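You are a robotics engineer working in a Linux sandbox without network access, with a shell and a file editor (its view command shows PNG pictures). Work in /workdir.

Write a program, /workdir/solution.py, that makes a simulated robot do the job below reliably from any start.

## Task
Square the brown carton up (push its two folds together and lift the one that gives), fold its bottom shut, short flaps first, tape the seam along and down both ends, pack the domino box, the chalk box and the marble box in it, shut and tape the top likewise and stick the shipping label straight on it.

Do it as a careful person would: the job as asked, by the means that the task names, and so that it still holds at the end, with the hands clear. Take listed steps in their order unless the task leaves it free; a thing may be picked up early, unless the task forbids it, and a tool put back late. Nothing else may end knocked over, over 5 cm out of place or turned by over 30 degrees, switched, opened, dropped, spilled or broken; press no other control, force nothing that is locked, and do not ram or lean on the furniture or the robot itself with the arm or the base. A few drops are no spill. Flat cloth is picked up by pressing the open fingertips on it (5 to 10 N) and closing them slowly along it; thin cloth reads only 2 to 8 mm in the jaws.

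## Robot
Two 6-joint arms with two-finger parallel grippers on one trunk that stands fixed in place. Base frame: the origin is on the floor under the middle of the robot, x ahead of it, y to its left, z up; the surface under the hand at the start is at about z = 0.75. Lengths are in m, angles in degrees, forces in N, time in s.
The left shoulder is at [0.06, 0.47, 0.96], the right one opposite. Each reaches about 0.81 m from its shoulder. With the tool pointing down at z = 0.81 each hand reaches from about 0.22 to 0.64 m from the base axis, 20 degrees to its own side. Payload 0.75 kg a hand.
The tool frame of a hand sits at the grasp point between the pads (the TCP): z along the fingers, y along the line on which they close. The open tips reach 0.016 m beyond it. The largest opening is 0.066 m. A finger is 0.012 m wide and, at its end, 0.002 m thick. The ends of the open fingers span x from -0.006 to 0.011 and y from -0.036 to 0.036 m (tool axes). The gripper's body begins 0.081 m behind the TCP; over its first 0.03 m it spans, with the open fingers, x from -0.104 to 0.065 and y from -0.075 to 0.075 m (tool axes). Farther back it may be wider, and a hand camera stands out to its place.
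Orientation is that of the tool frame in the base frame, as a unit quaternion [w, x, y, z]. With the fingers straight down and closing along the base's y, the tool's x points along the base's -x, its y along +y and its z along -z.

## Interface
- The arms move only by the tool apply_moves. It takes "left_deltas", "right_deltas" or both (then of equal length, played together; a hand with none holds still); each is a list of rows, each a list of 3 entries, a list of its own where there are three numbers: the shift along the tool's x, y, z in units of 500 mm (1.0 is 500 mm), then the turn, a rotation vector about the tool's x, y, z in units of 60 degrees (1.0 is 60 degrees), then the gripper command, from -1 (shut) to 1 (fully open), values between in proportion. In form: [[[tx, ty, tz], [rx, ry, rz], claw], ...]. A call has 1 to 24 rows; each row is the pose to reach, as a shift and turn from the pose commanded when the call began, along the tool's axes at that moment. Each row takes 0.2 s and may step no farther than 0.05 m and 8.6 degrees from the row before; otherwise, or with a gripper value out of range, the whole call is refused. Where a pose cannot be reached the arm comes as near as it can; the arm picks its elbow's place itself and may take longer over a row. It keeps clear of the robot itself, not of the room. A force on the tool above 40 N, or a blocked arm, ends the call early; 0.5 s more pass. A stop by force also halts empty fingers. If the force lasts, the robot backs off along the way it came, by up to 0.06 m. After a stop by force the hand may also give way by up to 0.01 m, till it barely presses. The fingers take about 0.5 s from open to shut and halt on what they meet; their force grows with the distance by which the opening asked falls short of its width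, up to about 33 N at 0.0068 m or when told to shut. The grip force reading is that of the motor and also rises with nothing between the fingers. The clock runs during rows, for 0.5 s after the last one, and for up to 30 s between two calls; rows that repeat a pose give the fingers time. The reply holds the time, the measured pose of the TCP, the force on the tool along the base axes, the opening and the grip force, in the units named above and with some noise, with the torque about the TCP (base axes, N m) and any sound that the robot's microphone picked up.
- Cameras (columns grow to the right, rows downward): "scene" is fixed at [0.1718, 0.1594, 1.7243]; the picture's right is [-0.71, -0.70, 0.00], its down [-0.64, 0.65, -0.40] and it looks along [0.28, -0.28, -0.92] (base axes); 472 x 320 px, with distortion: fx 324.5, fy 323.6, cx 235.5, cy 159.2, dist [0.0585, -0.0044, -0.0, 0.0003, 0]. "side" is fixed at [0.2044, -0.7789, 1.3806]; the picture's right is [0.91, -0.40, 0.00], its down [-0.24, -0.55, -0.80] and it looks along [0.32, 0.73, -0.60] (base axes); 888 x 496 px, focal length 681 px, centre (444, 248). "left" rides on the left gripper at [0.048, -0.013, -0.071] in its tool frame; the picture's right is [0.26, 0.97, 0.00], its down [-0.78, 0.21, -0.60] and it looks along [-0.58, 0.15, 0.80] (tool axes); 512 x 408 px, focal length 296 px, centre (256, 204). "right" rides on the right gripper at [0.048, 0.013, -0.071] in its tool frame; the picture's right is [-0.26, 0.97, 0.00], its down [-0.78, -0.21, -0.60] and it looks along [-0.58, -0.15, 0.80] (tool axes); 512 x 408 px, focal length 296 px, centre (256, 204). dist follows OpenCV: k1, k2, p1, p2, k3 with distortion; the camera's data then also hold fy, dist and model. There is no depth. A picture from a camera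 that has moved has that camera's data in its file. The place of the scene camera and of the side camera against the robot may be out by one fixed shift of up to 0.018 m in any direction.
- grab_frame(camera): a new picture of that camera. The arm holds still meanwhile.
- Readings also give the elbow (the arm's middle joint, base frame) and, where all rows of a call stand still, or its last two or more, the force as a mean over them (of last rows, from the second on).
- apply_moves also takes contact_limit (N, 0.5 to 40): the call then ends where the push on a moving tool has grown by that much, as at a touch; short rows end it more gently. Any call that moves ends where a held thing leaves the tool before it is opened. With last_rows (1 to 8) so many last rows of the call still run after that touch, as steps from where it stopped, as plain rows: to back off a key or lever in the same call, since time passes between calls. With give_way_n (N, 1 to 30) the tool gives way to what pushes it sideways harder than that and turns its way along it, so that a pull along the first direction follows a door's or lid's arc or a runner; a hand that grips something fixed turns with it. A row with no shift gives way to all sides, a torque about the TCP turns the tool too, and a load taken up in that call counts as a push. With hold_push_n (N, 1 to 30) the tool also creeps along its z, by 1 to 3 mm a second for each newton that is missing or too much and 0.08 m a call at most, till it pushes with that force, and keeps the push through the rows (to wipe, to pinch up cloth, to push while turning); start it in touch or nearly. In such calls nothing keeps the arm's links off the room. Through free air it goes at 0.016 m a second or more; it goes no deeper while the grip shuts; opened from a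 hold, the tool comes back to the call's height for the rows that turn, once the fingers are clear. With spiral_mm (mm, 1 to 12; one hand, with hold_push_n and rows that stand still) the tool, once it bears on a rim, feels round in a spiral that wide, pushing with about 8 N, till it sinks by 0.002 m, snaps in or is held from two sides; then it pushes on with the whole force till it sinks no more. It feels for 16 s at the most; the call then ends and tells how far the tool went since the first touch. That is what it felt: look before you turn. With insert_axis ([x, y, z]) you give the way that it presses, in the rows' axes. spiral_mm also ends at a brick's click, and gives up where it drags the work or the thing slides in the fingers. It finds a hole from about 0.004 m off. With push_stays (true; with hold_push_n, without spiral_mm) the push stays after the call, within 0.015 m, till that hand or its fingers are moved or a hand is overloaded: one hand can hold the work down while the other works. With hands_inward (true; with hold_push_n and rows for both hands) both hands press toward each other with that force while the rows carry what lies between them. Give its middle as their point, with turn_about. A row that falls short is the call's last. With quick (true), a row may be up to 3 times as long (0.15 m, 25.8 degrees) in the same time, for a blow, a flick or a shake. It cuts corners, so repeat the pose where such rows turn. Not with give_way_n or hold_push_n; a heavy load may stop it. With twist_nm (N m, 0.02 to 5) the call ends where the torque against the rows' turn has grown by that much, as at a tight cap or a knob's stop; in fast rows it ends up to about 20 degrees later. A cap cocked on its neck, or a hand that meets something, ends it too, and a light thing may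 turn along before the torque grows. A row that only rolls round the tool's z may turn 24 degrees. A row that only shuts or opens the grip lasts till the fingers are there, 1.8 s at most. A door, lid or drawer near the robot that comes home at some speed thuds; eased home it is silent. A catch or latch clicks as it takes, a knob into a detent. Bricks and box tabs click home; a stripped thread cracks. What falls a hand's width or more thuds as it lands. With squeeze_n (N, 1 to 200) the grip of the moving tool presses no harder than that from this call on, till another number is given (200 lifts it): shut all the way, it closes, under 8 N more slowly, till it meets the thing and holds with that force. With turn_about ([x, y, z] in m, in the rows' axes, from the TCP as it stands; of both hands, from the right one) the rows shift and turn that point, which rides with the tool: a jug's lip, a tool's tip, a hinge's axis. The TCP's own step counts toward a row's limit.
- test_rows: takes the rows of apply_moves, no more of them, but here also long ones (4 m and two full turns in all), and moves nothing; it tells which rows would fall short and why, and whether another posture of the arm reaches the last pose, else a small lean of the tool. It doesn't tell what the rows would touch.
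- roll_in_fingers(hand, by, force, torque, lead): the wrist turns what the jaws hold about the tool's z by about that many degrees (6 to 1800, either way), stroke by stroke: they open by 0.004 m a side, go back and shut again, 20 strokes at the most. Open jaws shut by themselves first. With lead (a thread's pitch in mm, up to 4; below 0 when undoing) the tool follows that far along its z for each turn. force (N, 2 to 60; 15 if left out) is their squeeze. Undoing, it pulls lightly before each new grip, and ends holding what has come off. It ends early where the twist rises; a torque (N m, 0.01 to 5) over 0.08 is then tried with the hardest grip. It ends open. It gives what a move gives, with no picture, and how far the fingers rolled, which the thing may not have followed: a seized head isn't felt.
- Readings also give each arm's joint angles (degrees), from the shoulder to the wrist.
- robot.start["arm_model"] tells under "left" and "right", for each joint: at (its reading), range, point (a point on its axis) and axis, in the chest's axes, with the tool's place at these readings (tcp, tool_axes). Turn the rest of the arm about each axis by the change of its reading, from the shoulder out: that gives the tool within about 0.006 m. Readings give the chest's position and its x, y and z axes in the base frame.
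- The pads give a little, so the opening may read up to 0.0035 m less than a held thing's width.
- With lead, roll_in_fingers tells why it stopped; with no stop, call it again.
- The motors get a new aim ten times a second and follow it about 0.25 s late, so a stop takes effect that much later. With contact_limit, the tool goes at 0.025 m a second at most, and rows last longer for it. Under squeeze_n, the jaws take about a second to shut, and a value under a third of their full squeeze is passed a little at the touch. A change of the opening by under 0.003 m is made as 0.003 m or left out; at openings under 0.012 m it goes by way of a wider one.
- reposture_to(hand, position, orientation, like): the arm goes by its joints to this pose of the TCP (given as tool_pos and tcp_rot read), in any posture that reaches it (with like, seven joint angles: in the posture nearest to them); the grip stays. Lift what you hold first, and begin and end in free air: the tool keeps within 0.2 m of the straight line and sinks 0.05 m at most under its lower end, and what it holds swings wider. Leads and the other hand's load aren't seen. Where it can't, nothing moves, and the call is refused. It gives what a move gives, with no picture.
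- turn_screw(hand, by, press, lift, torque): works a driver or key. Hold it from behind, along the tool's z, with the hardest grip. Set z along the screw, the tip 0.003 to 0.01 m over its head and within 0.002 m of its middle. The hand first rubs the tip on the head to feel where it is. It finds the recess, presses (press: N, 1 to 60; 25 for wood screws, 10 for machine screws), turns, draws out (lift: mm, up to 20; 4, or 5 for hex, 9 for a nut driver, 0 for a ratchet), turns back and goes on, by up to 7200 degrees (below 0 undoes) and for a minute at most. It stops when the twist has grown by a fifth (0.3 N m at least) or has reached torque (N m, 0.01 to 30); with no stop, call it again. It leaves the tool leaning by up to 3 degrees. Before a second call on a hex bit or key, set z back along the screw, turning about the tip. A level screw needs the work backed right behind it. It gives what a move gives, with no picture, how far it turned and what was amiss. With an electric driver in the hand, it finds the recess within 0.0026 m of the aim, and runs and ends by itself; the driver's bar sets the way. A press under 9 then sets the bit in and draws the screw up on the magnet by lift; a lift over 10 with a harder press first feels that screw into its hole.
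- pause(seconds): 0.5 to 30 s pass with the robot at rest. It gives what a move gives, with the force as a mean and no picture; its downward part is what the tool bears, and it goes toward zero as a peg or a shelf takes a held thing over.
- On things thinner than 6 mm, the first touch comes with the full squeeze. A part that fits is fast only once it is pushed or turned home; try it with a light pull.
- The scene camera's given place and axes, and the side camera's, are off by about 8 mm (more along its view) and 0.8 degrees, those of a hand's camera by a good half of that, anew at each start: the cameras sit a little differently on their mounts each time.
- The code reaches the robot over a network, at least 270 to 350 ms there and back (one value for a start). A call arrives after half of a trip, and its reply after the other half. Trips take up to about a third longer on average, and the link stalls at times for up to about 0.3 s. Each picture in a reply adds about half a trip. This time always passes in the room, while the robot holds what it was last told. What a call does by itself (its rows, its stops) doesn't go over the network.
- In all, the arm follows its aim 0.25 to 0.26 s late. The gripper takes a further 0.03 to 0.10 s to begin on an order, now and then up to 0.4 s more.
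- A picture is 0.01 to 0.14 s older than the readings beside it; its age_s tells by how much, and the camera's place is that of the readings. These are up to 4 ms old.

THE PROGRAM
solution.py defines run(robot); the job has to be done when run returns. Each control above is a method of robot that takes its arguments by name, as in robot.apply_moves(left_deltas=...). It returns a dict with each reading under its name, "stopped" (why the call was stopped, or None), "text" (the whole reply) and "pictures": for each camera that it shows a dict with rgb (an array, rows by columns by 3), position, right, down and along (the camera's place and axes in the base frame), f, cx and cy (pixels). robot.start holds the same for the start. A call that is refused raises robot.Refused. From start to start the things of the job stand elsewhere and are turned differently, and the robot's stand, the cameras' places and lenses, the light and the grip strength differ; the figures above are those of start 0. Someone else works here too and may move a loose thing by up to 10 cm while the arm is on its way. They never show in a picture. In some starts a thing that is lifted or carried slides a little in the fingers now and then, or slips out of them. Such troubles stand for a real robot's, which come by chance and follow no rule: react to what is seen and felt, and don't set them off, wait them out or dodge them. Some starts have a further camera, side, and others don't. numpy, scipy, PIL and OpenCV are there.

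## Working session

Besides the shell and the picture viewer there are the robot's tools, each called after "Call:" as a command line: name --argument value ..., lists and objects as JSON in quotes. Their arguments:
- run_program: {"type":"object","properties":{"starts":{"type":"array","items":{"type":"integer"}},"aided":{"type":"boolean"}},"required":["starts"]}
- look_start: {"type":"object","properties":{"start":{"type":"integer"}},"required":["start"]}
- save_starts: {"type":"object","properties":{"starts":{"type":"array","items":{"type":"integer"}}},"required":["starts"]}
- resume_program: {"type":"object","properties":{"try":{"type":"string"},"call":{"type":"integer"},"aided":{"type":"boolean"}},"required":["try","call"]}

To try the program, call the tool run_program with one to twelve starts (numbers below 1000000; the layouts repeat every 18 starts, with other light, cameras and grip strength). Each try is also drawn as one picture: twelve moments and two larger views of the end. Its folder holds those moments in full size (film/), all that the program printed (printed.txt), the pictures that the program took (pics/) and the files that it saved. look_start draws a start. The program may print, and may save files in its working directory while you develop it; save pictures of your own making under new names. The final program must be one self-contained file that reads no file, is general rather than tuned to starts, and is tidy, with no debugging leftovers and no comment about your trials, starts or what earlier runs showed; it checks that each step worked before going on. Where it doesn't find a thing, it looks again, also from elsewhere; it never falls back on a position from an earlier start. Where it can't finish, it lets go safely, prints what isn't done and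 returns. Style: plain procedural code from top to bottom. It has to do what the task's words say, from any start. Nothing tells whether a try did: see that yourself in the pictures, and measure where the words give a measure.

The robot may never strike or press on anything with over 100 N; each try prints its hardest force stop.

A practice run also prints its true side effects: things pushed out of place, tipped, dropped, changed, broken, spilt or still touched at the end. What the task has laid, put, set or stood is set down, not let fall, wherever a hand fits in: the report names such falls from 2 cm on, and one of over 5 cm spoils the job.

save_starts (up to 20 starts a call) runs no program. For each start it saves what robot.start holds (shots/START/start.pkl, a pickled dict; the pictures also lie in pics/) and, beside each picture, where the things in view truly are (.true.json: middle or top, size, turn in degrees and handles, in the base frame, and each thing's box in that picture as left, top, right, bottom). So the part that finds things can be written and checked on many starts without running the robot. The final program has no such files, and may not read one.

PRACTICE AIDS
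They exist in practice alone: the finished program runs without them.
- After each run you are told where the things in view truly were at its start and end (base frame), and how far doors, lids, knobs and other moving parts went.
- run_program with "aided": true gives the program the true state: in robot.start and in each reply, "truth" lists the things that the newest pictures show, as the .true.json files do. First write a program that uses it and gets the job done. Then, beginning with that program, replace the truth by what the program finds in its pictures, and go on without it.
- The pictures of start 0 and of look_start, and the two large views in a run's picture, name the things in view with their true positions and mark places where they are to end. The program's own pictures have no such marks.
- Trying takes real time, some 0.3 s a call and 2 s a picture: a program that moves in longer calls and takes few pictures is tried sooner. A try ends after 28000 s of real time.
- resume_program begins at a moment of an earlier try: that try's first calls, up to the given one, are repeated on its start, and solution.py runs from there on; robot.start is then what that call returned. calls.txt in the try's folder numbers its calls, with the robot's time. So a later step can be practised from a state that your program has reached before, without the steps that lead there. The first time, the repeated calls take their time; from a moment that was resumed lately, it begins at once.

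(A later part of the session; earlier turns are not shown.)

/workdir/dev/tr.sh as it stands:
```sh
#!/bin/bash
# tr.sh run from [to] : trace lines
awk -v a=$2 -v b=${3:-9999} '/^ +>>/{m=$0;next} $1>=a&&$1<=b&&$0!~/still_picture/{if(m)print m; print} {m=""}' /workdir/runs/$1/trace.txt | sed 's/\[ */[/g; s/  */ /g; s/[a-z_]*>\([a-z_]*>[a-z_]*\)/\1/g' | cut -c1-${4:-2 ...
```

Call:
resume_program --try "087_start24" --call 158 --aided true

```text
start 24: the program ran to its end; ended at 953 s after 231 calls; force stops 0; side effects: none; picture: runs/093_start24/film.png
truly, at the start (base frame, m): brown carton middle [0.438, -0.065, 0.752], turned -86.0 degrees; domino box middle [0.583, 0.37, 0.773], turned 103.0 degrees; brown carton inside top [0.393, -0.068, 0.828], turned -86.0 degrees; chalk box middle [0.489, 0.37, 0.77], turned 110.0 degrees; marble box middle [0.514, 0.262, 0.778], turned 114.0 degrees; shipping label middle [0.375, 0.312, 0.831], turned 106.0 degrees; brown carton left bottom flap middle [0.351, -0.036, 0.758], turned to 0.0 degrees (shut 90.0, open 0.0); brown carton front bottom flap middle [0.349, -0.071, 0.752], turned to 0.0 degrees (shut 90.0, open 0.0); brown carton left wall middle [0.435, -0.03, 0.758], turned to 2.0 degrees (shut 90.0, open 0.0); brown carton left top flap middle [0.52, -0.024, 0.758], turned to 0.0 degrees (shut 90.0, open 0.0); brown carton back bottom flap middle [0.36, -0.221, 0.761], turned to 0.0 degrees (shut 90.0, open 0.0); brown carton front top flap middle [0.526, -0.059, 0.752], turned to 0.0 degrees (shut 90.0, open 0.0); label feeder middle [0.35, 0.305, 0.793], turned 106.0 degrees; brown carton back wall middle [0.448, -0.215, 0.761], turned to 178.0 degrees (shut 90.0, open 0.0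); brown carton back top flap middle [0.537, -0.209, 0.761], turned to 0.0 degrees (shut 90.0, open 0.0); black packing board middle [0.481, 0.305, 0.753], turned 106.0 degrees
truly, at the end (base frame, m): brown carton middle [0.315, -0.041, 0.876], turned 173.0 degrees; domino box middle [0.583, 0.37, 0.773], turned 103.0 degrees; brown carton inside top [0.306, -0.118, 0.921], turned 173.0 degrees; chalk box middle [0.489, 0.37, 0.77], turned 110.0 degrees; marble box middle [0.514, 0.262, 0.778], turned 114.0 degrees; shipping label middle [0.375, 0.312, 0.831], turned 106.0 degrees; brown carton right bottom flap middle [0.233, -0.109, 0.923], turned to 90.0 degrees (shut 90.0, open 0.0); brown carton left bottom flap middle [0.379, -0.127, 0.923], turned to 90.0 degrees (shut 90.0, open 0.0); brown carton left wall middle [0.417, -0.131, 0.876], turned to 90.2 degrees (shut 90.0, open 0.0); brown carton right wall middle [0.195, -0.104, 0.876], turned to 90.2 degrees (shut 90.0, open 0.0); brown carton front bottom flap middle [0.31, -0.079, 0.927], turned to 90.3 degrees (shut 90.0, open 0.0); brown carton back bottom flap middle [0.302, -0.156, 0.927], turned to 90.2 degrees (shut 90.0, open 0.0); brown carton left top flap middle [0.417, -0.131, 0.792], turned to 0.0 degrees (shut 90.0, open 0.0); brown carton back wall middle [0.297, -0.194, 0.876], turned to 89.8 degrees (shut 90.0, open 0.0); brown carton right top flap middle [0.196, -0.104, 0.792], turned to 1.3 degrees (shut 90.0, open 0.0); carton leaflet middle [0.748, -0.104, 0.883], turned -90.0 degrees
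truly, parts that move: brown carton left bottom flap turns from 90 (shut) to 0 (open) degrees: 0 at the start, 0 to 90 on the way, 90 at the end; brown carton front bottom flap turns from 90 (shut) to 0 (open) degrees: 0 at the start, 0 to 90.3 on the way, 90.3 at the end; brown carton left wall turns from 90 (shut) to 0 (open) degrees: 2 at the start, 2 to 90.3 on the way, 90.2 at the end; brown carton left top flap turns from 90 (shut) to 0 (open) degrees: 0 at the start, 0 to 0 on the way, 0 at the end; brown carton back bottom flap turns from 90 (shut) to 0 (open) degrees: 0 at the start, 0 to 90.3 on the way, 90.2 at the end; brown carton front top flap turns from 90 (shut) to 0 (open) degrees: 0 at the start, 0 to 3 on the way, 1.1 at the end; brown carton back wall turns from 90 (shut) to 0 (open) degrees: 178 at the start, 89.7 to 178 on the way, 89.8 at the end; brown carton back top flap turns from 90 (shut) to 0 (open) degrees: 0 at the start, -1.2 to 1 on the way, 0.5 at the end
  876] y-21.2 up[  0 -90   0] th90 babo=90 fbo=90 lbo=90 rbo=90
226 tape_shown [77, 80, 80]
229 tape_shown [7, -1, 2]
229 tape_shown [45, 51, 55, 53, 52, 51, 51, 49, 50, 52, 52, 51, 54, 53, 53, 52, 51, 49, 47, 44, 40]
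229 taped False
245 still_there gun
257 take_gun [ 404 -168  875] [-19   0   0  90  90  90  90  90] C[ 395 -175  876] y-21.2 up[  0 -90   0] th90 babo=90 fbo=90 ft=3 lbo=90 rbo=90
260 see_gun [178.8  34.5 -53.2] piv -16.0  G piv-15 inp0 tool[179  40 -64] carton[-149   -7  135]
267 roll_tape [-126.   32.] False   G piv-5 inp-24 tool[190 -44 -32] carton[-128   31   26]
270 see_gun [198.4  34.5 -15.9] piv -6.0  G piv-5 inp0 tool[196  40 -35] carton[-146   33   55]
273 roll_tape [-126.   32.] 6.0 heard: rip  G piv-4 inp-23 tool[204 -42 -30] carton[-126   -3   24]
277 see_gun [203.9  34.5 -10.7] piv -4.7  G piv-4 inp0 tool[210  39 -32] carton[-129   -4   61]
279 start_tape True  G piv-4 inp0 tool[208  40 -30] carton[-105   -9   65]
287 roll_tape [-25.  64.] False   G piv-4 inp-2 tool[197  33 -29] carton[-35 -13  65]
296 put_gun_back [ 404 -168  875] [-19   0   0  90  90  90  90  90] C[ 392 -175  876] y-20.3 up[  0 -90   0] th90 babo=90 fbo=90 lbo=90 rbo=90
308 still_there gun
320 take_gun [ 402 -168  877] [-18   0   0  90  90  90  90  90] C[ 392 -175  876] y-20.3 up[  0 -90   0] th90 babo=90 fbo=90 lbo=90 rbo=90
323 see_gun [182.5  34.5 -40.7] piv -11.6  G piv-11 inp0 tool[182  40 -50] carton[-153    6  136]
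330 roll_tape [-126.   32.] False   G piv-3 inp-24 tool[191 -43 -28] carton[-127   22   26]
333 see_gun [198.7  34.5 -17.5] piv -5.8  G piv-5 inp-1 tool[198  38 -34] carton[-147   20   55]
336 roll_tape [-126.   32.] 6.0 heard: rip  G piv-3 inp-23 tool[204 -45 -28] carton[-127    0   27]
340 see_gun [183.9  34.5 -24.1] piv -8.3  G piv-3 inp-0 tool[211  38 -28] carton[-131    0   63]
342 start_tape True  G piv-3 inp-2 tool[208  34 -28] carton[-125    7   51]
344 roll_tape [-25.  64.] 8.7 heard: rip  G piv-2 inp-21 tool[210 -39 -24] carton[-126    2   48]
352 roll_tape [112.  64.] 8.7 heard: snap, rip  G piv4 inp-21 tool[220 -42  -3] carton[-72   6  65]
361 roll_tape [126.  -6.] False   G piv-5 inp2 tool[220  47 -36] carton[-77 -26  65]
377 put_gun_back [ 402 -168  877] [-18   0   0  90  90  90  90  90] C[ 306 -118  876] y-6.9 up[  0 -90   0] th90 babo=90 fbo=90 lbo=90 rbo=90
386 tape_shown [73, 74, 72]
389 tape_shown [70, 70, 65]
389 tape_shown [45, 46, 47, 48, 51, 51, 51, 53, 53, 51, 53, 52, 51, 52, 50, 33, 33, 33, 34, 23, 22]
389 taped True
```

```bash
cd /workdir && cat src/k_pack.py; bash dev/tr.sh 087_start23 300 330 200
```

```text
# ---------------------------------------------------------------- packing

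STOWED = {          # how far toward the carton's near end each box goes, on to which height, and how the hand may lean
    'domino box': (0.032, 0.007, (0, 8)), 'chalk box': (0.035, 0.041, (0, 8)), 'marble box': (-0.0735, 0.007, (22, 27, 32))}


def pack_spot():
    """The carton's place for packing: far to the right, which leaves table that both hands reach."""
    x = upright(True)
    side = x[:3] + np.outer((-0.06, 0, 0.06), X) - Y * (WIDE + 0.01)
    x[1] -= max([far for far in np.arange(0, 0.101, 0.01) if bare_round(side - Y * far).min() > 0.012] or [0])
    x[YAW] = 0
    return x


def flare_flaps():
    """Bend both long flaps outward at once, so that a hand gets down between them."""
    def flaring(hand, angle, option):
        k = LEFT if hand == 'left' else RIGHT
        return on_edge(k, angle, 0.055, *option, (outward(k) * 2 - Z * 4) * ramp(angle, 5, -22))

    chosen = {hand: approach(hand, list(product((20, 35, 5), (48, 56, 64))), lambda option: [
        shifted(flaring(hand, 8, option), Z * 0.045), flaring(hand, 0, option), flaring(hand, -62, option)]) for hand in HANDS}

    def poses_at(angle, up=0.0):
        return {hand: shifted(flaring(hand, angle, chosen[hand]), Z * up) if up else flaring(hand, angle, chosen[hand]) for hand in HANDS}

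    move(**poses_at(8, 0.005), step=0.012)
    sweep(poses_at, 5, -62, 4, hold=1)
    sweep(lambda angle: poses_at(angle, 0.002), -62, -25, 6)
    move(**poses_at(-25, 0.05))


def grasps(name, leans):
    """Ways to hold a box by its sides: the tool's pose in the box's axes, which may be turned to look alike."""
    return [(*placed(Z * (ITEMS[name][2] - 0.014), axes_zx(X * sind(lean) - Z * cosd(lean), X * sense), (0.002, 0, TIP)), more)
            for lean, sense, more in product(leans, (-1, 1), range(0, 360, TOPS[name][4]))]


def holding(place, grasp, grip=-1.0, up=0.0):
    """A hand's pose on a box at this place."""
    return place[:3] + about_z(place[YAW]) @ grasp[0] + Z * up, about_z(place[YAW]) @ grasp[1], grip


def box_poses(name, x, grasp, way):
    """A hand's poses from over a box at x down to it, and with it through the places of a way."""
    x, grip = x + [0, 0, 0, grasp[2]], claw(ITEMS[name][1])
    lifted, over = holding(x, grasp, grip, way[0][2] - x[2]), holding(way[0], grasp, grip)
    return [holding(x, grasp, 1.0, 0.07), holding(x, grasp, 1.0), lifted, *between(lifted, over, 3)] + [
        holding(place, grasp, grip) for place in way[1:]]


def stowing(name):
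    """The places of a box on its way down into the carton."""
    (near, floor, _), (middle, t, _) = STOWED[name], seam()
    return [np.r_[(middle + t * near * part)[:2], middle[2] - HIGH - 0.002 + up, yaw_of(-t)]
            for part, up in ((0.6, 0.195), (0.6, 0.08), (1, 0.07), (1, floor - 0.001))]


def stowing_cost(name, x):
    """What speaks against the right hand packing a box that lies at x."""
    boxes = room(name)
    return min(rate('right', box_poses(name, x, grasp, stowing(name))[:4], boxes)[0] for grasp in grasps(name, STOWED[name][2][:1]))


def pick_box(hand, name, leans, ways):
    """Grip a box and take it to the beginning of the best of some (cost, way) pairs. Gives grasp and way if it is held."""
    def poses_of(option):
        return box_poses(name, S['things'][name], *option)

    options = [(cost, (grasp, way)) for cost, way in ways for grasp in grasps(name, leans)]
    option = reach_for(name, hand, lambda: options, poses_of)
    above, at, lifted, *_ = poses_of(option)
    move(**{hand: shifted(at, Z * 0.03)})
    move(**{hand: at}, step=0.01, hold=1)
    if pose(hand)[0][2] < at[0][2] + 0.006:
        set_grip(hand, -1, hold=6, squeeze_n=12)
    if not -0.005 < gap(hand) - ITEMS[name][1] < 0.004:
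        set_grip(hand, 1.0)
        move(**{hand: above})
        return None
    over = holding(option[1][0], option[0])
    poses = between(aim(hand), (*lifted[:2], -1.0), rows_needed(at, lifted, 0.02))
    if carry(hand, poses + between(poses[-1], over, rows_needed(lifted, over, 0.025))):
        S['things'][name] = option[1][0]
        S[hand]['load'] = (points_of(name) - over[0]) @ over[1]
        return option
    find(name)
    return None


def set_box(hand, name, grasp, way):
    """Lower a held box along a way, let go of it and come back."""
    move(**{hand: holding(way[0], grasp)}, step=0.02)
    for place in way[1:]:
        move(**{hand: holding(place, grasp)}, step=0.008 + 0.1 * (place[2] - way[-1][2]), hold=1)
    set_grip(hand, claw(ITEMS[name][1] + 0.011), hold=3)
    empty(hand)
    S['things'][name] = way[-1]
    for place in way[-2::-1]:
        move(**{hand: holding(place, grasp, claw(ITEMS[name][1] + 0.011))}, step=0.02)


def hand_over(name):
    """Set a box down with the left hand on bare table where the right one can take it."""
    boxes, ways = room(name, 'table'), []
    for x, y, yaw in product(np.arange(0.24, 0.43, 0.03), np.arange(-0.1, 0.09, 0.02), range(-90, 90, 30)):
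        place = np.array([x, y, S['table'] - 0.001, yaw])
        points = model_of(name)(place)[0][:, 0]
        if bare_round(points).min() > 0.01 and clearance((points, 0), boxes) > 0.025:
            ways.append((stowing_cost(name, place), [place + [0, 0, 0.075, 0], place]))
    option = pick_box('left', name, (0, 14), sorted(ways, key=lambda pair: pair[0])[:40])
    if option:
        set_box('left', name, *option)


def stow(name):
    """Set a box into the carton with the right hand, and see where it has come to lie."""
    option = pick_box('right', name, STOWED[name][2], [(0, stowing(name))])
    if option:
        before = S['things']['carton']
        see_carton(['left'])
        if norm(S['things']['carton'][:2] - before[:2]) < 0.008:
            S['things']['carton'] = before
        set_box('right', name, option[0], stowing(name))
        still_there('carton', ['right'])
        still_there(name, ['right'])


def in_carton(name):
    middle, t, w = seam()
    off = S['things'][name][:3] - middle
    return abs(off @ t) < LONG and abs(off @ w) < WIDE and off[2] < 0


def pack():
    flare_flaps()
    note_flaps(left=-28, right=-28)
    see_carton(flaps=(LEFT, RIGHT))
    for name in ITEMS:
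        for _ in range(6):
            if in_carton(name):
                break
            if stowing_cost(name, S['things'][name]) < 3:
                stow(name)
            else:
                hand_over(name)
        check(in_carton(name), f'the {name} is not in the carton')
    for name in ITEMS:
        del S['things'][name]
302 t=667 fill>gpack>flare_flapsapproach>travel L [353 -220 984] e[0 -2 1] F[1 2 2] g0.0 | C[419 -274 802] y3.4 up[0 90 0] th89 babo=90 fbo=90 rbo=90
303 t=671 fill>gpack>flare_flapsapproach>travel R [365 -330 980] e[1 0 0] F[7 -1 -1] g0.0 | C[419 -274 802] y3.4 up[0 90 0] th89 babo=90 fbo=90 rbo=90
304 t=672 fill>gpack>flare_flaps L [352 -219 943] e[-2 -1 0] F[1 -1 2] g0.0 R [364 -329 942] e[0 1 2] F[0 0 2] g0.0 | C[419 -274 802] y3.4 up[0 90 0] th89 babo=90 fbo=90 rbo=90
305 t=677 fill>gpack>flare_flaps>sweep L [347 -143 905] e[-1 0 8] F[2 -4 2] g0.0 R [372 -406 896] e[4 -1 2] F[0 2 8] g0.0 | C[419 -275 802] y3.2 up[0 90 0] th89 babo=90 bat=-59 fbo=90 ft=-65 lbo=90 rb
306 t=679 fill>gpack>flare_flaps>sweep L [350 -177 932] e[0 0 -1] F[-4 7 3] g0.0 R [367 -373 930] e[1 -1 0] F[6 -2 -2] g0.0 | C[419 -276 802] y2.8 up[0 90 0] th89 babo=90 bat=-28 fbo=90 ft=-32 rbo=90
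307 t=680 fill>gpack>flare_flaps L [348 -177 983] e[-3 0 2] F[-1 0 -3] g0.0 R [366 -372 976] e[0 0 -1] F[1 0 -5] g0.0 | C[419 -276 802] y2.8 up[0 90 0] th89 babo=90 bat=-28 fbo=90 ft=-32 rbo=90
308 t=685 fill>gpack>gsee_carton>look>travel L [336 -125 1069] e[0 0 1] F[1 -1 -3] g65.7 | C[419 -276 802] y2.8 up[0 90 0] th89 babo=90 bat=-28 fbo=90 ft=-32 rbo=90
311 t=690 fill>gpack>gsee_carton>look>travel R [338 -415 1084] e[0 -1 0] F[-6 0 -4] g65.8 | C[419 -276 802] y2.8 up[0 90 0] th89 babo=90 bat=-28 fbo=90 ft=-32 rbo=90
314 t=698 fill>gpack>hand_overpick_box>reach_for>travel L [421 74 864] e[0 0 0] F[1 0 3] g65.7 | C[419 -276 802] y2.8 up[0 90 0] th89 babo=90 bat=-28 ft=-32 rbo=90
317 t=701 fill>gpack>hand_over>pick_box L [423 73 825] e[2 1 1] F[1 -1 2] g65.7 | C[419 -276 802] y2.8 up[0 90 0] th89 babo=90 bat=-28 ft=-32 lbo=90
318 t=703 fill>gpack>hand_over>pick_box L [422 72 794] e[0 0 0] F[2 -2 2] g65.7 | C[419 -276 802] y2.8 up[0 90 0] th89 babo=90 bat=-28 ft=-32 lbo=90
319 t=705 fill>gpack>hand_overpick_box>set_grip L [421 72 792] e[-1 0 -2] F[-6 8 1] g49.3 | C[419 -276 802] y2.8 up[0 90 0] th89 babo=90 bat=-28 ft=-32 lbo=90
320 t=708 fill>gpack>hand_overpick_box>carry L [299 -37 859] e[-1 1 -4] F[-4 13 -2] g49.2 | C[419 -276 802] y2.8 up[0 90 0] th89 babo=90 bat=-28 ft=-32 lbo=90 rbo=90
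321 t=709 fill>gpack>hand_overg>set_box L [299 -38 862] e[-1 0 -1] F[-5 13 -4] g49.2 | C[419 -276 802] y2.8 up[0 90 0] th89 babo=90 bat=-28 ft=-32 lbo=90 rbo=90
322 t=712 fill>gpack>hand_overg>set_box L [299 -39 786] e[-1 -1 -2] F[0 -1 5] g49.2 | C[419 -276 802] y2.8 up[0 90 0] th89 babo=90 bat=-28 fbo=90 ft=-32 lbo=90 rbo=90
323 t=714 fill>gpack>hand_overg>set_box>set_grip L [298 -38 785] e[-2 0 -3] F[4 -11 -2] g61.3 | C[419 -276 802] y2.8 up[0 90 0] th89 babo=90 bat=-28 fbo=90 ft=-32 lbo=90 rbo=90
 > ['heard: thud'] [[65, 49, 50, 0, 81, 155], [-7, -7, 99, 27, 104, -22]]
324 t=716 fill>gpack>hand_overg>set_box L [301 -38 865] e[1 0 2] F[0 0 -3] g61.3 | C[419 -276 802] y2.8 up[0 90 0] th89 babo=90 bat=-28 ft=-32 lbo=90 rbo=90
325 t=719 fill>gpack>stowpick_box>reach_formake_room>park>travel L [278 368 1006] e[1 -1 0] F[5 -2 2] g61.3 | C[419 -276 802] y2.8 up[0 90 0] th89 babo=90 bat=-28 fbo=90 ft=-32 rbo=90
326 t=724 fill>gpack>stowpick_box>reach_for>travel R [300 -39 857] e[0 -1 -1] F[-5 -7 0] g65.8 | C[419 -276 802] y2.8 up[0 90 0] th89 babo=90 bat=-28 fbo=90 lbo=90 rbo=90
329 t=728 fill>gpack>stowpick_box>reach_forg>still_therefind>look>travel L [222 114 931] e[1 0 2] F[-2 4 1] g66.0 | C[419 -276 802] y2.8 up[0 90 0] th89 babo=90 bat=-28 fbo=90 lbo=90 rbo=90
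```

```bash
cd /workdir; cut -c1-190 runs/093_start24/log.txt; bash dev/tr.sh 093_start24 176 215 260 | sed 's/fbo=[0-9]*//; s/babo=[0-9]*//; s/lbo=[0-9]*//; s/rbo=[0-9]*//; s/up\[.*\] th[0-9]*//; s/guarded>//; s/tape_seam>//'
```

```text
174 take_gun [ 397 -163  877] [-22   0   0  90  90  90  90  90] C[ 386 -173  876] y-23.6 up[  0 -90   0] th90 babo=90 fbo=90 lbo=90 rbo=90
177 see_gun [186.8  34.5 -45.5] piv -11.4  G piv-10 inp0 tool[186  37 -52] carton[-155   10  131]
180 roll_tape [-126.   32.] 6.0 heard: rip  G piv-7 inp-22 tool[194 -37 -44] carton[-128   16   26]
184 see_gun [196.8  34.5 -40.2] piv -9.8  G piv-9 inp-0 tool[197  37 -50] carton[-129    9   65]
186 start_tape True  G piv-9 inp0 tool[195  40 -50] carton[-102    4   72]
188 roll_tape [-25.  64.] 8.7 heard: rip, rip  G piv-9 inp-0 tool[194  39 -50] carton[-31   0  65]
196 roll_tape [112.  64.] 8.7 heard: rip, rip, ripheard: rip, rip  G piv-10 inp-6 tool[196  15 -48] carton[99  1 65]
201 roll_tape [126.  -6.] 6.0 heard: rip  G piv-10 inp22 tool[167 110 -49] carton[126   3  -1]
216 put_gun_back [ 397 -163  877] [-22   0   0  90  90  90  90  90] C[ 395 -177  876] y-21.2 up[  0 -90   0] th90 babo=90 fbo=90 lbo=90 rbo=90
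226 tape_shown [77, 80, 80]
229 tape_shown [7, -1, 2]
229 tape_shown [45, 51, 55, 53, 52, 51, 51, 49, 50, 52, 52, 51, 54, 53, 53, 52, 51, 49, 47, 44, 40]
229 taped False
245 still_there gun
257 take_gun [ 404 -168  875] [-19   0   0  90  90  90  90  90] C[ 395 -175  876] y-21.2 up[  0 -90   0] th90 babo=90 fbo=90 ft=3 lbo=90 rbo=90
260 see_gun [178.8  34.5 -53.2] piv -16.0  G piv-15 inp0 tool[179  40 -64] carton[-149   -7  135]
267 roll_tape [-126.   32.] False   G piv-5 inp-24 tool[190 -44 -32] carton[-128   31   26]
270 see_gun [198.4  34.5 -15.9] piv -6.0  G piv-5 inp0 tool[196  40 -35] carton[-146   33   55]
273 roll_tape [-126.   32.] 6.0 heard: rip  G piv-4 inp-23 tool[204 -42 -30] carton[-126   -3   24]
277 see_gun [203.9  34.5 -10.7] piv -4.7  G piv-4 inp0 tool[210  39 -32] carton[-129   -4   61]
279 start_tape True  G piv-4 inp0 tool[208  40 -30] carton[-105   -9   65]
287 roll_tape [-25.  64.] False   G piv-4 inp-2 tool[197  33 -29] carton[-35 -13  65]
296 put_gun_back [ 404 -168  875] [-19   0   0  90  90  90  90  90] C[ 392 -175  876] y-20.3 up[  0 -90   0] th90 babo=90 fbo=90 lbo=90 rbo=90
308 still_there gun
320 take_gun [ 402 -168  877] [-18   0   0  90  90  90  90  90] C[ 392 -175  876] y-20.3 up[  0 -90   0] th90 babo=90 fbo=90 lbo=90 rbo=90
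323 see_gun [182.5  34.5 -40.7] piv -11.6  G piv-11 inp0 tool[182  40 -50] carton[-153    6  136]
330 roll_tape [-126.   32.] False   G piv-3 inp-24 tool[191 -43 -28] carton[-127   22   26]
333 see_gun [198.7  34.5 -17.5] piv -5.8  G piv-5 inp-1 tool[198  38 -34] carton[-147   20   55]
336 roll_tape [-126.   32.] 6.0 heard: rip  G piv-3 inp-23 tool[204 -45 -28] carton[-127    0   27]
340 see_gun [183.9  34.5 -24.1] piv -8.3  G piv-3 inp-0 tool[211  38 -28] carton[-131    0   63]
342 start_tape True  G piv-3 inp-2 tool[208  34 -28] carton[-125    7   51]
344 roll_tape [-25.  64.] 8.7 heard: rip  G piv-2 inp-21 tool[210 -39 -24] carton[-126    2   48]
352 roll_tape [112.  64.] 8.7 heard: snap, rip  G piv4 inp-21 tool[220 -42  -3] carton[-72   6  65]
361 roll_tape [126.  -6.] False   G piv-5 inp2 tool[220  47 -36] carton[-77 -26  65]
377 put_gun_back [ 402 -168  877] [-18   0   0  90  90  90  90  90] C[ 306 -118  876] y-6.9 up[  0 -90   0] th90 babo=90 fbo=90 lbo=90 rbo=90
386 tape_shown [73, 74, 72]
389 tape_shown [70, 70, 65]
389 tape_shown [45, 46, 47, 48, 51, 51, 51, 53, 53, 51, 53, 52, 51, 52, 50, 33, 33, 33, 34, 23, 22]
389 taped True
178 t=410 lay_tapeg>start_tape R [603 -237 1053] e[-1 1 4] F[2 0 -1] g21.6 | C[387 -173 876] y-23.7      G piv-10 inp-0 tool[187 37 -53] carton[-144 8 -3]
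179 t=414 lay_tapeg>start_tapeg>roll_tape R [593 -234 1050] e[2 -2 0] F[13 -1 -8] g26.4 | C[387 -173 876] y-23.7      G piv-9 inp-16 tool[194 -15 -48] carton[-124 12 -5]
 > ['heard: rip'] [[69, 38, 66, -17, 33, 24], [8, 26, 95, -61, -64, 86]]
180 t=416 lay_tapeg>start_tapeg>roll_tape R [593 -233 1086] e[2 -1 -1] F[6 -3 -10] g28.5 | C[386 -173 876] y-23.6      G piv-7 inp-22 tool[194 -37 -44] carton[-128 16 26]
181 t=418 lay_tapeg>start_tape R [593 -234 1104] e[2 -1 -2] F[6 -3 -10] g28.8 | C[386 -173 877] y-23.7      G piv-7 inp-22 tool[194 -36 -43] carton[-126 17 45]
182 t=422 lay_tapeg>start_tape R [592 -233 1129] e[-1 0 4] F[-9 -1 -4] g21.9 | C[387 -173 876] y-23.6      G piv-9 inp0 tool[196 39 -51] carton[-127 8 66]
185 t=427 lay_tapeg>start_tape R [588 -233 1143] e[2 0 0] F[0 0 -10] g21.9 | C[387 -173 876] y-23.6      G piv-9 inp0 tool[196 39 -49] carton[-128 5 78]
186 t=430 lay_tapeg>start_tape R [493 -193 1153] e[2 1 -1] F[9 2 -4] g21.9 | C[387 -173 876] y-23.6      G piv-9 inp0 tool[195 40 -50] carton[-102 4 72]
 > ['heard: snap, rip'] [[69, 38, 66, -17, 33, 24], [14, 9, 108, -64, -65, 44]]
187 t=432 lay_tapeg>roll_tape R [490 -194 1145] e[-1 0 0] F[1 1 7] g21.9 | C[387 -172 876] y-23.7      G piv-9 inp1 tool[194 41 -50] carton[-99 2 65]
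 > ['heard: rip, rip'] [[69, 38, 66, -17, 33, 24], [25, -4, 124, -56, -59, 28]]
188 t=436 lay_tapeg>roll_tape R [397 -157 1143] e[1 -1 0] F[7 1 5] g21.9 | C[387 -172 876] y-23.7      G piv-9 inp-0 tool[194 39 -50] carton[-31 0 65]
189 t=439 lay_tape>lift_off L [334 -72 997] e[0 -1 -1] F[2 -9 0] g44.1 | C[387 -172 876] y-23.7      G piv-9 inp-1 tool[195 37 -49] carton[-32 1 65]
190 t=442 lay_tapepress>approach>travel L [421 -97 988] e[0 2 -1] F[-9 8 -1] g0.0 | C[387 -172 876] y-23.7      G piv-9 inp-0 tool[194 38 -50] carton[-30 0 65]
191 t=443 lay_tapepress>set_on L [422 -97 954] e[0 1 1] F[2 -2 3] g0.0 | C[387 -172 876] y-23.7      G piv-9 inp-0 tool[194 39 -50] carton[-30 0 65]
192 t=444 lay_tapepress>set_on L [423 -98 945] e[1 1 0] F[0 -2 3] g0.0 | C[387 -172 876] y-23.7      G piv-9 inp-0 tool[194 39 -49] carton[-30 0 65]
193 t=446 lay_tapepress>set_on L [422 -98 944] e[0 0 -1] F[2 -2 19] g0.0 | C[387 -172 876] y-23.7      G piv-9 inp-1 tool[195 37 -49] carton[-31 1 65]
194 t=447 lay_tapeg>roll_tape R [395 -156 1143] e[-1 0 0] F[-4 -3 3] g21.9 | C[387 -172 876] y-23.7      G piv-10 inp-0 tool[195 38 -51] carton[-29 0 65]
 > ['heard: rip, rip, rip'] [[45, 52, 47, 56, 58, -79], [50, -15, 138, -32, -46, -3]]
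195 t=453 lay_tapeg>roll_tape R [268 -104 1126] e[55 -22 2] F[5 4 3] g22.8 | C[387 -172 876] y-23.7      G piv-10 inp-5 tool[195 20 -49] carton[57 0 64]
 > ['heard: rip, rip'] [[45, 52, 47, 56, 58, -79], [64, -16, 141, -14, -42, -21]]
196 t=456 lay_tapeg>roll_tape R [214 -82 1119] e[2 0 -6] F[4 5 2] g23.1 | C[387 -172 876] y-23.7      G piv-10 inp-6 tool[196 15 -48] carton[99 1 65]
197 t=458 lay_tape>cut_tape R [160 -61 1095] e[1 1 5] F[0 0 1] g21.9 | C[387 -172 876] y-23.7      G piv-10 inp1 tool[192 40 -51] carton[116 3 71]
198 t=460 lay_tape>cut_tape R [144 -55 1087] e[1 0 3] F[0 -3 0] g21.9 | C[387 -172 876] y-23.7      G piv-10 inp1 tool[192 40 -50] carton[131 3 63]
199 t=462 lay_tape>cut_tape R [145 -55 1071] e[-1 1 5] F[-1 0 0] g21.9 | C[387 -172 876] y-23.7      G piv-10 inp1 tool[192 41 -49] carton[131 5 47]
 > ['heard: rip'] [[45, 52, 47, 56, 58, -79], [78, -9, 144, 0, -47, -73]]
200 t=467 lay_tapecut_tape>g>roll_tape R [150 -56 1063] e[-1 2 -2] F[-5 3 -10] g28.2 | C[387 -172 876] y-23.7      G piv-10 inp22 tool[169 108 -49] carton[127 -1 33]
 > ['heard: rip'] [[45, 52, 47, 56, 58, -79], [78, -1, 147, 0, -58, -77]]
201 t=470 lay_tapecut_tape>g>roll_tape R [152 -56 1022] e[0 2 5] F[-6 3 1] g28.8 | C[393 -176 876] y-21.9      G piv-10 inp22 tool[167 110 -49] carton[126 3 -1]
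202 t=472 lay_tape>cut_tape R [167 -62 1030] e[1 2 -1] F[-1 8 -9] g28.8 | C[393 -176 876] y-21.8      G piv-10 inp23 tool[166 111 -51] carton[127 -1 -9]
203 t=473 lay_tape>cut_tape R [182 -69 1041] e[-1 1 -2] F[-6 4 -11] g28.8 | C[393 -176 876] y-21.8      G piv-9 inp22 tool[166 111 -49] carton[127 1 -9]
 > ['heard: snap'] [[45, 52, 47, 56, 58, -79], [66, -6, 146, -14, -55, -52]]
204 t=475 lay_tape>cut_tape R [196 -75 1051] e[-3 2 -2] F[-7 2 -11] g28.8 | C[395 -177 876] y-21.2    ft=2   G piv-10 inp23 tool[166 113 -50] carton[129 -1 -8]
205 t=479 lay_tape>cut_tape R [182 -69 1070] e[1 1 2] F[1 0 -9] g25.2 | C[395 -177 876] y-21.2    ft=2   G piv-8 inp14 tool[187 87 -43] carton[216 11 -16]
206 t=481 lay_tape>cut_tape R [215 -81 1192] e[1 3 -1] F[0 1 -9] g24.6 | C[395 -177 876] y-21.2    ft=2   G piv-6 inp11 tool[194 77 -36] carton[187 19 105]
207 t=483 lay_tape>lift_off L [458 -4 1042] e[-1 2 -2] F[1 -1 -4] g0.0 | C[395 -177 876] y-21.2    ft=2   G piv-6 inp11 tool[194 77 -36] carton[186 19 107]
208 t=487 lay_tapepark>travel L [279 367 1009] e[1 -2 2] F[5 -2 1] g0.0 | C[395 -177 876] y-21.2      G piv-7 inp11 tool[194 77 -39] carton[185 17 109]
209 t=492 g>put_gun_back R [549 -472 1290] e[-2 -2 4] F[1 0 -1] g21.9 | G piv-7 inp1 tool[207 30 -42] carton[-247 -201 202]
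210 t=494 gput_gun_back>reposture | G piv-6 inp1 tool[208 25 -42] carton[-217 -215 345]
211 t=499 g>put_gun_back R [544 -438 1196] e[130 10 194] F[7 0 -1] g21.9 | C[396 -177 876] y-21.2     G piv-5 inp-1 tool[203 35 -40] carton[-213 -165 527]
212 t=504 g>put_gun_back R [414 -447 1004] e[0 0 2] F[-7 4 -2] g21.9 | C[395 -177 876] y-21.2      G piv-6 inp1 tool[195 43 -35] carton[-292 -213 29]
213 t=506 g>put_gun_back R [424 -452 898] e[2 -1 3] F[-5 3 0] g21.9 | C[395 -177 876] y-21.2      G piv-6 inp2 tool[196 45 -34] carton[-284 -223 -109]
214 t=511 g>put_gun_back R [378 -482 778] e[2 1 1] F[4 2 5] g21.9 | C[395 -177 876] y-21.3     G piv-9 inp0 tool[191 35 -36] carton[-272 -196 -99]
215 t=512 gput_gun_back>set_grip R [379 -483 778] e[2 0 1] F[1 0 0] g49.8 | C[395 -177 876] y-21.3     G piv-8 inp-0 tool[192 32 -34] carton[-271 -196 -101]
```

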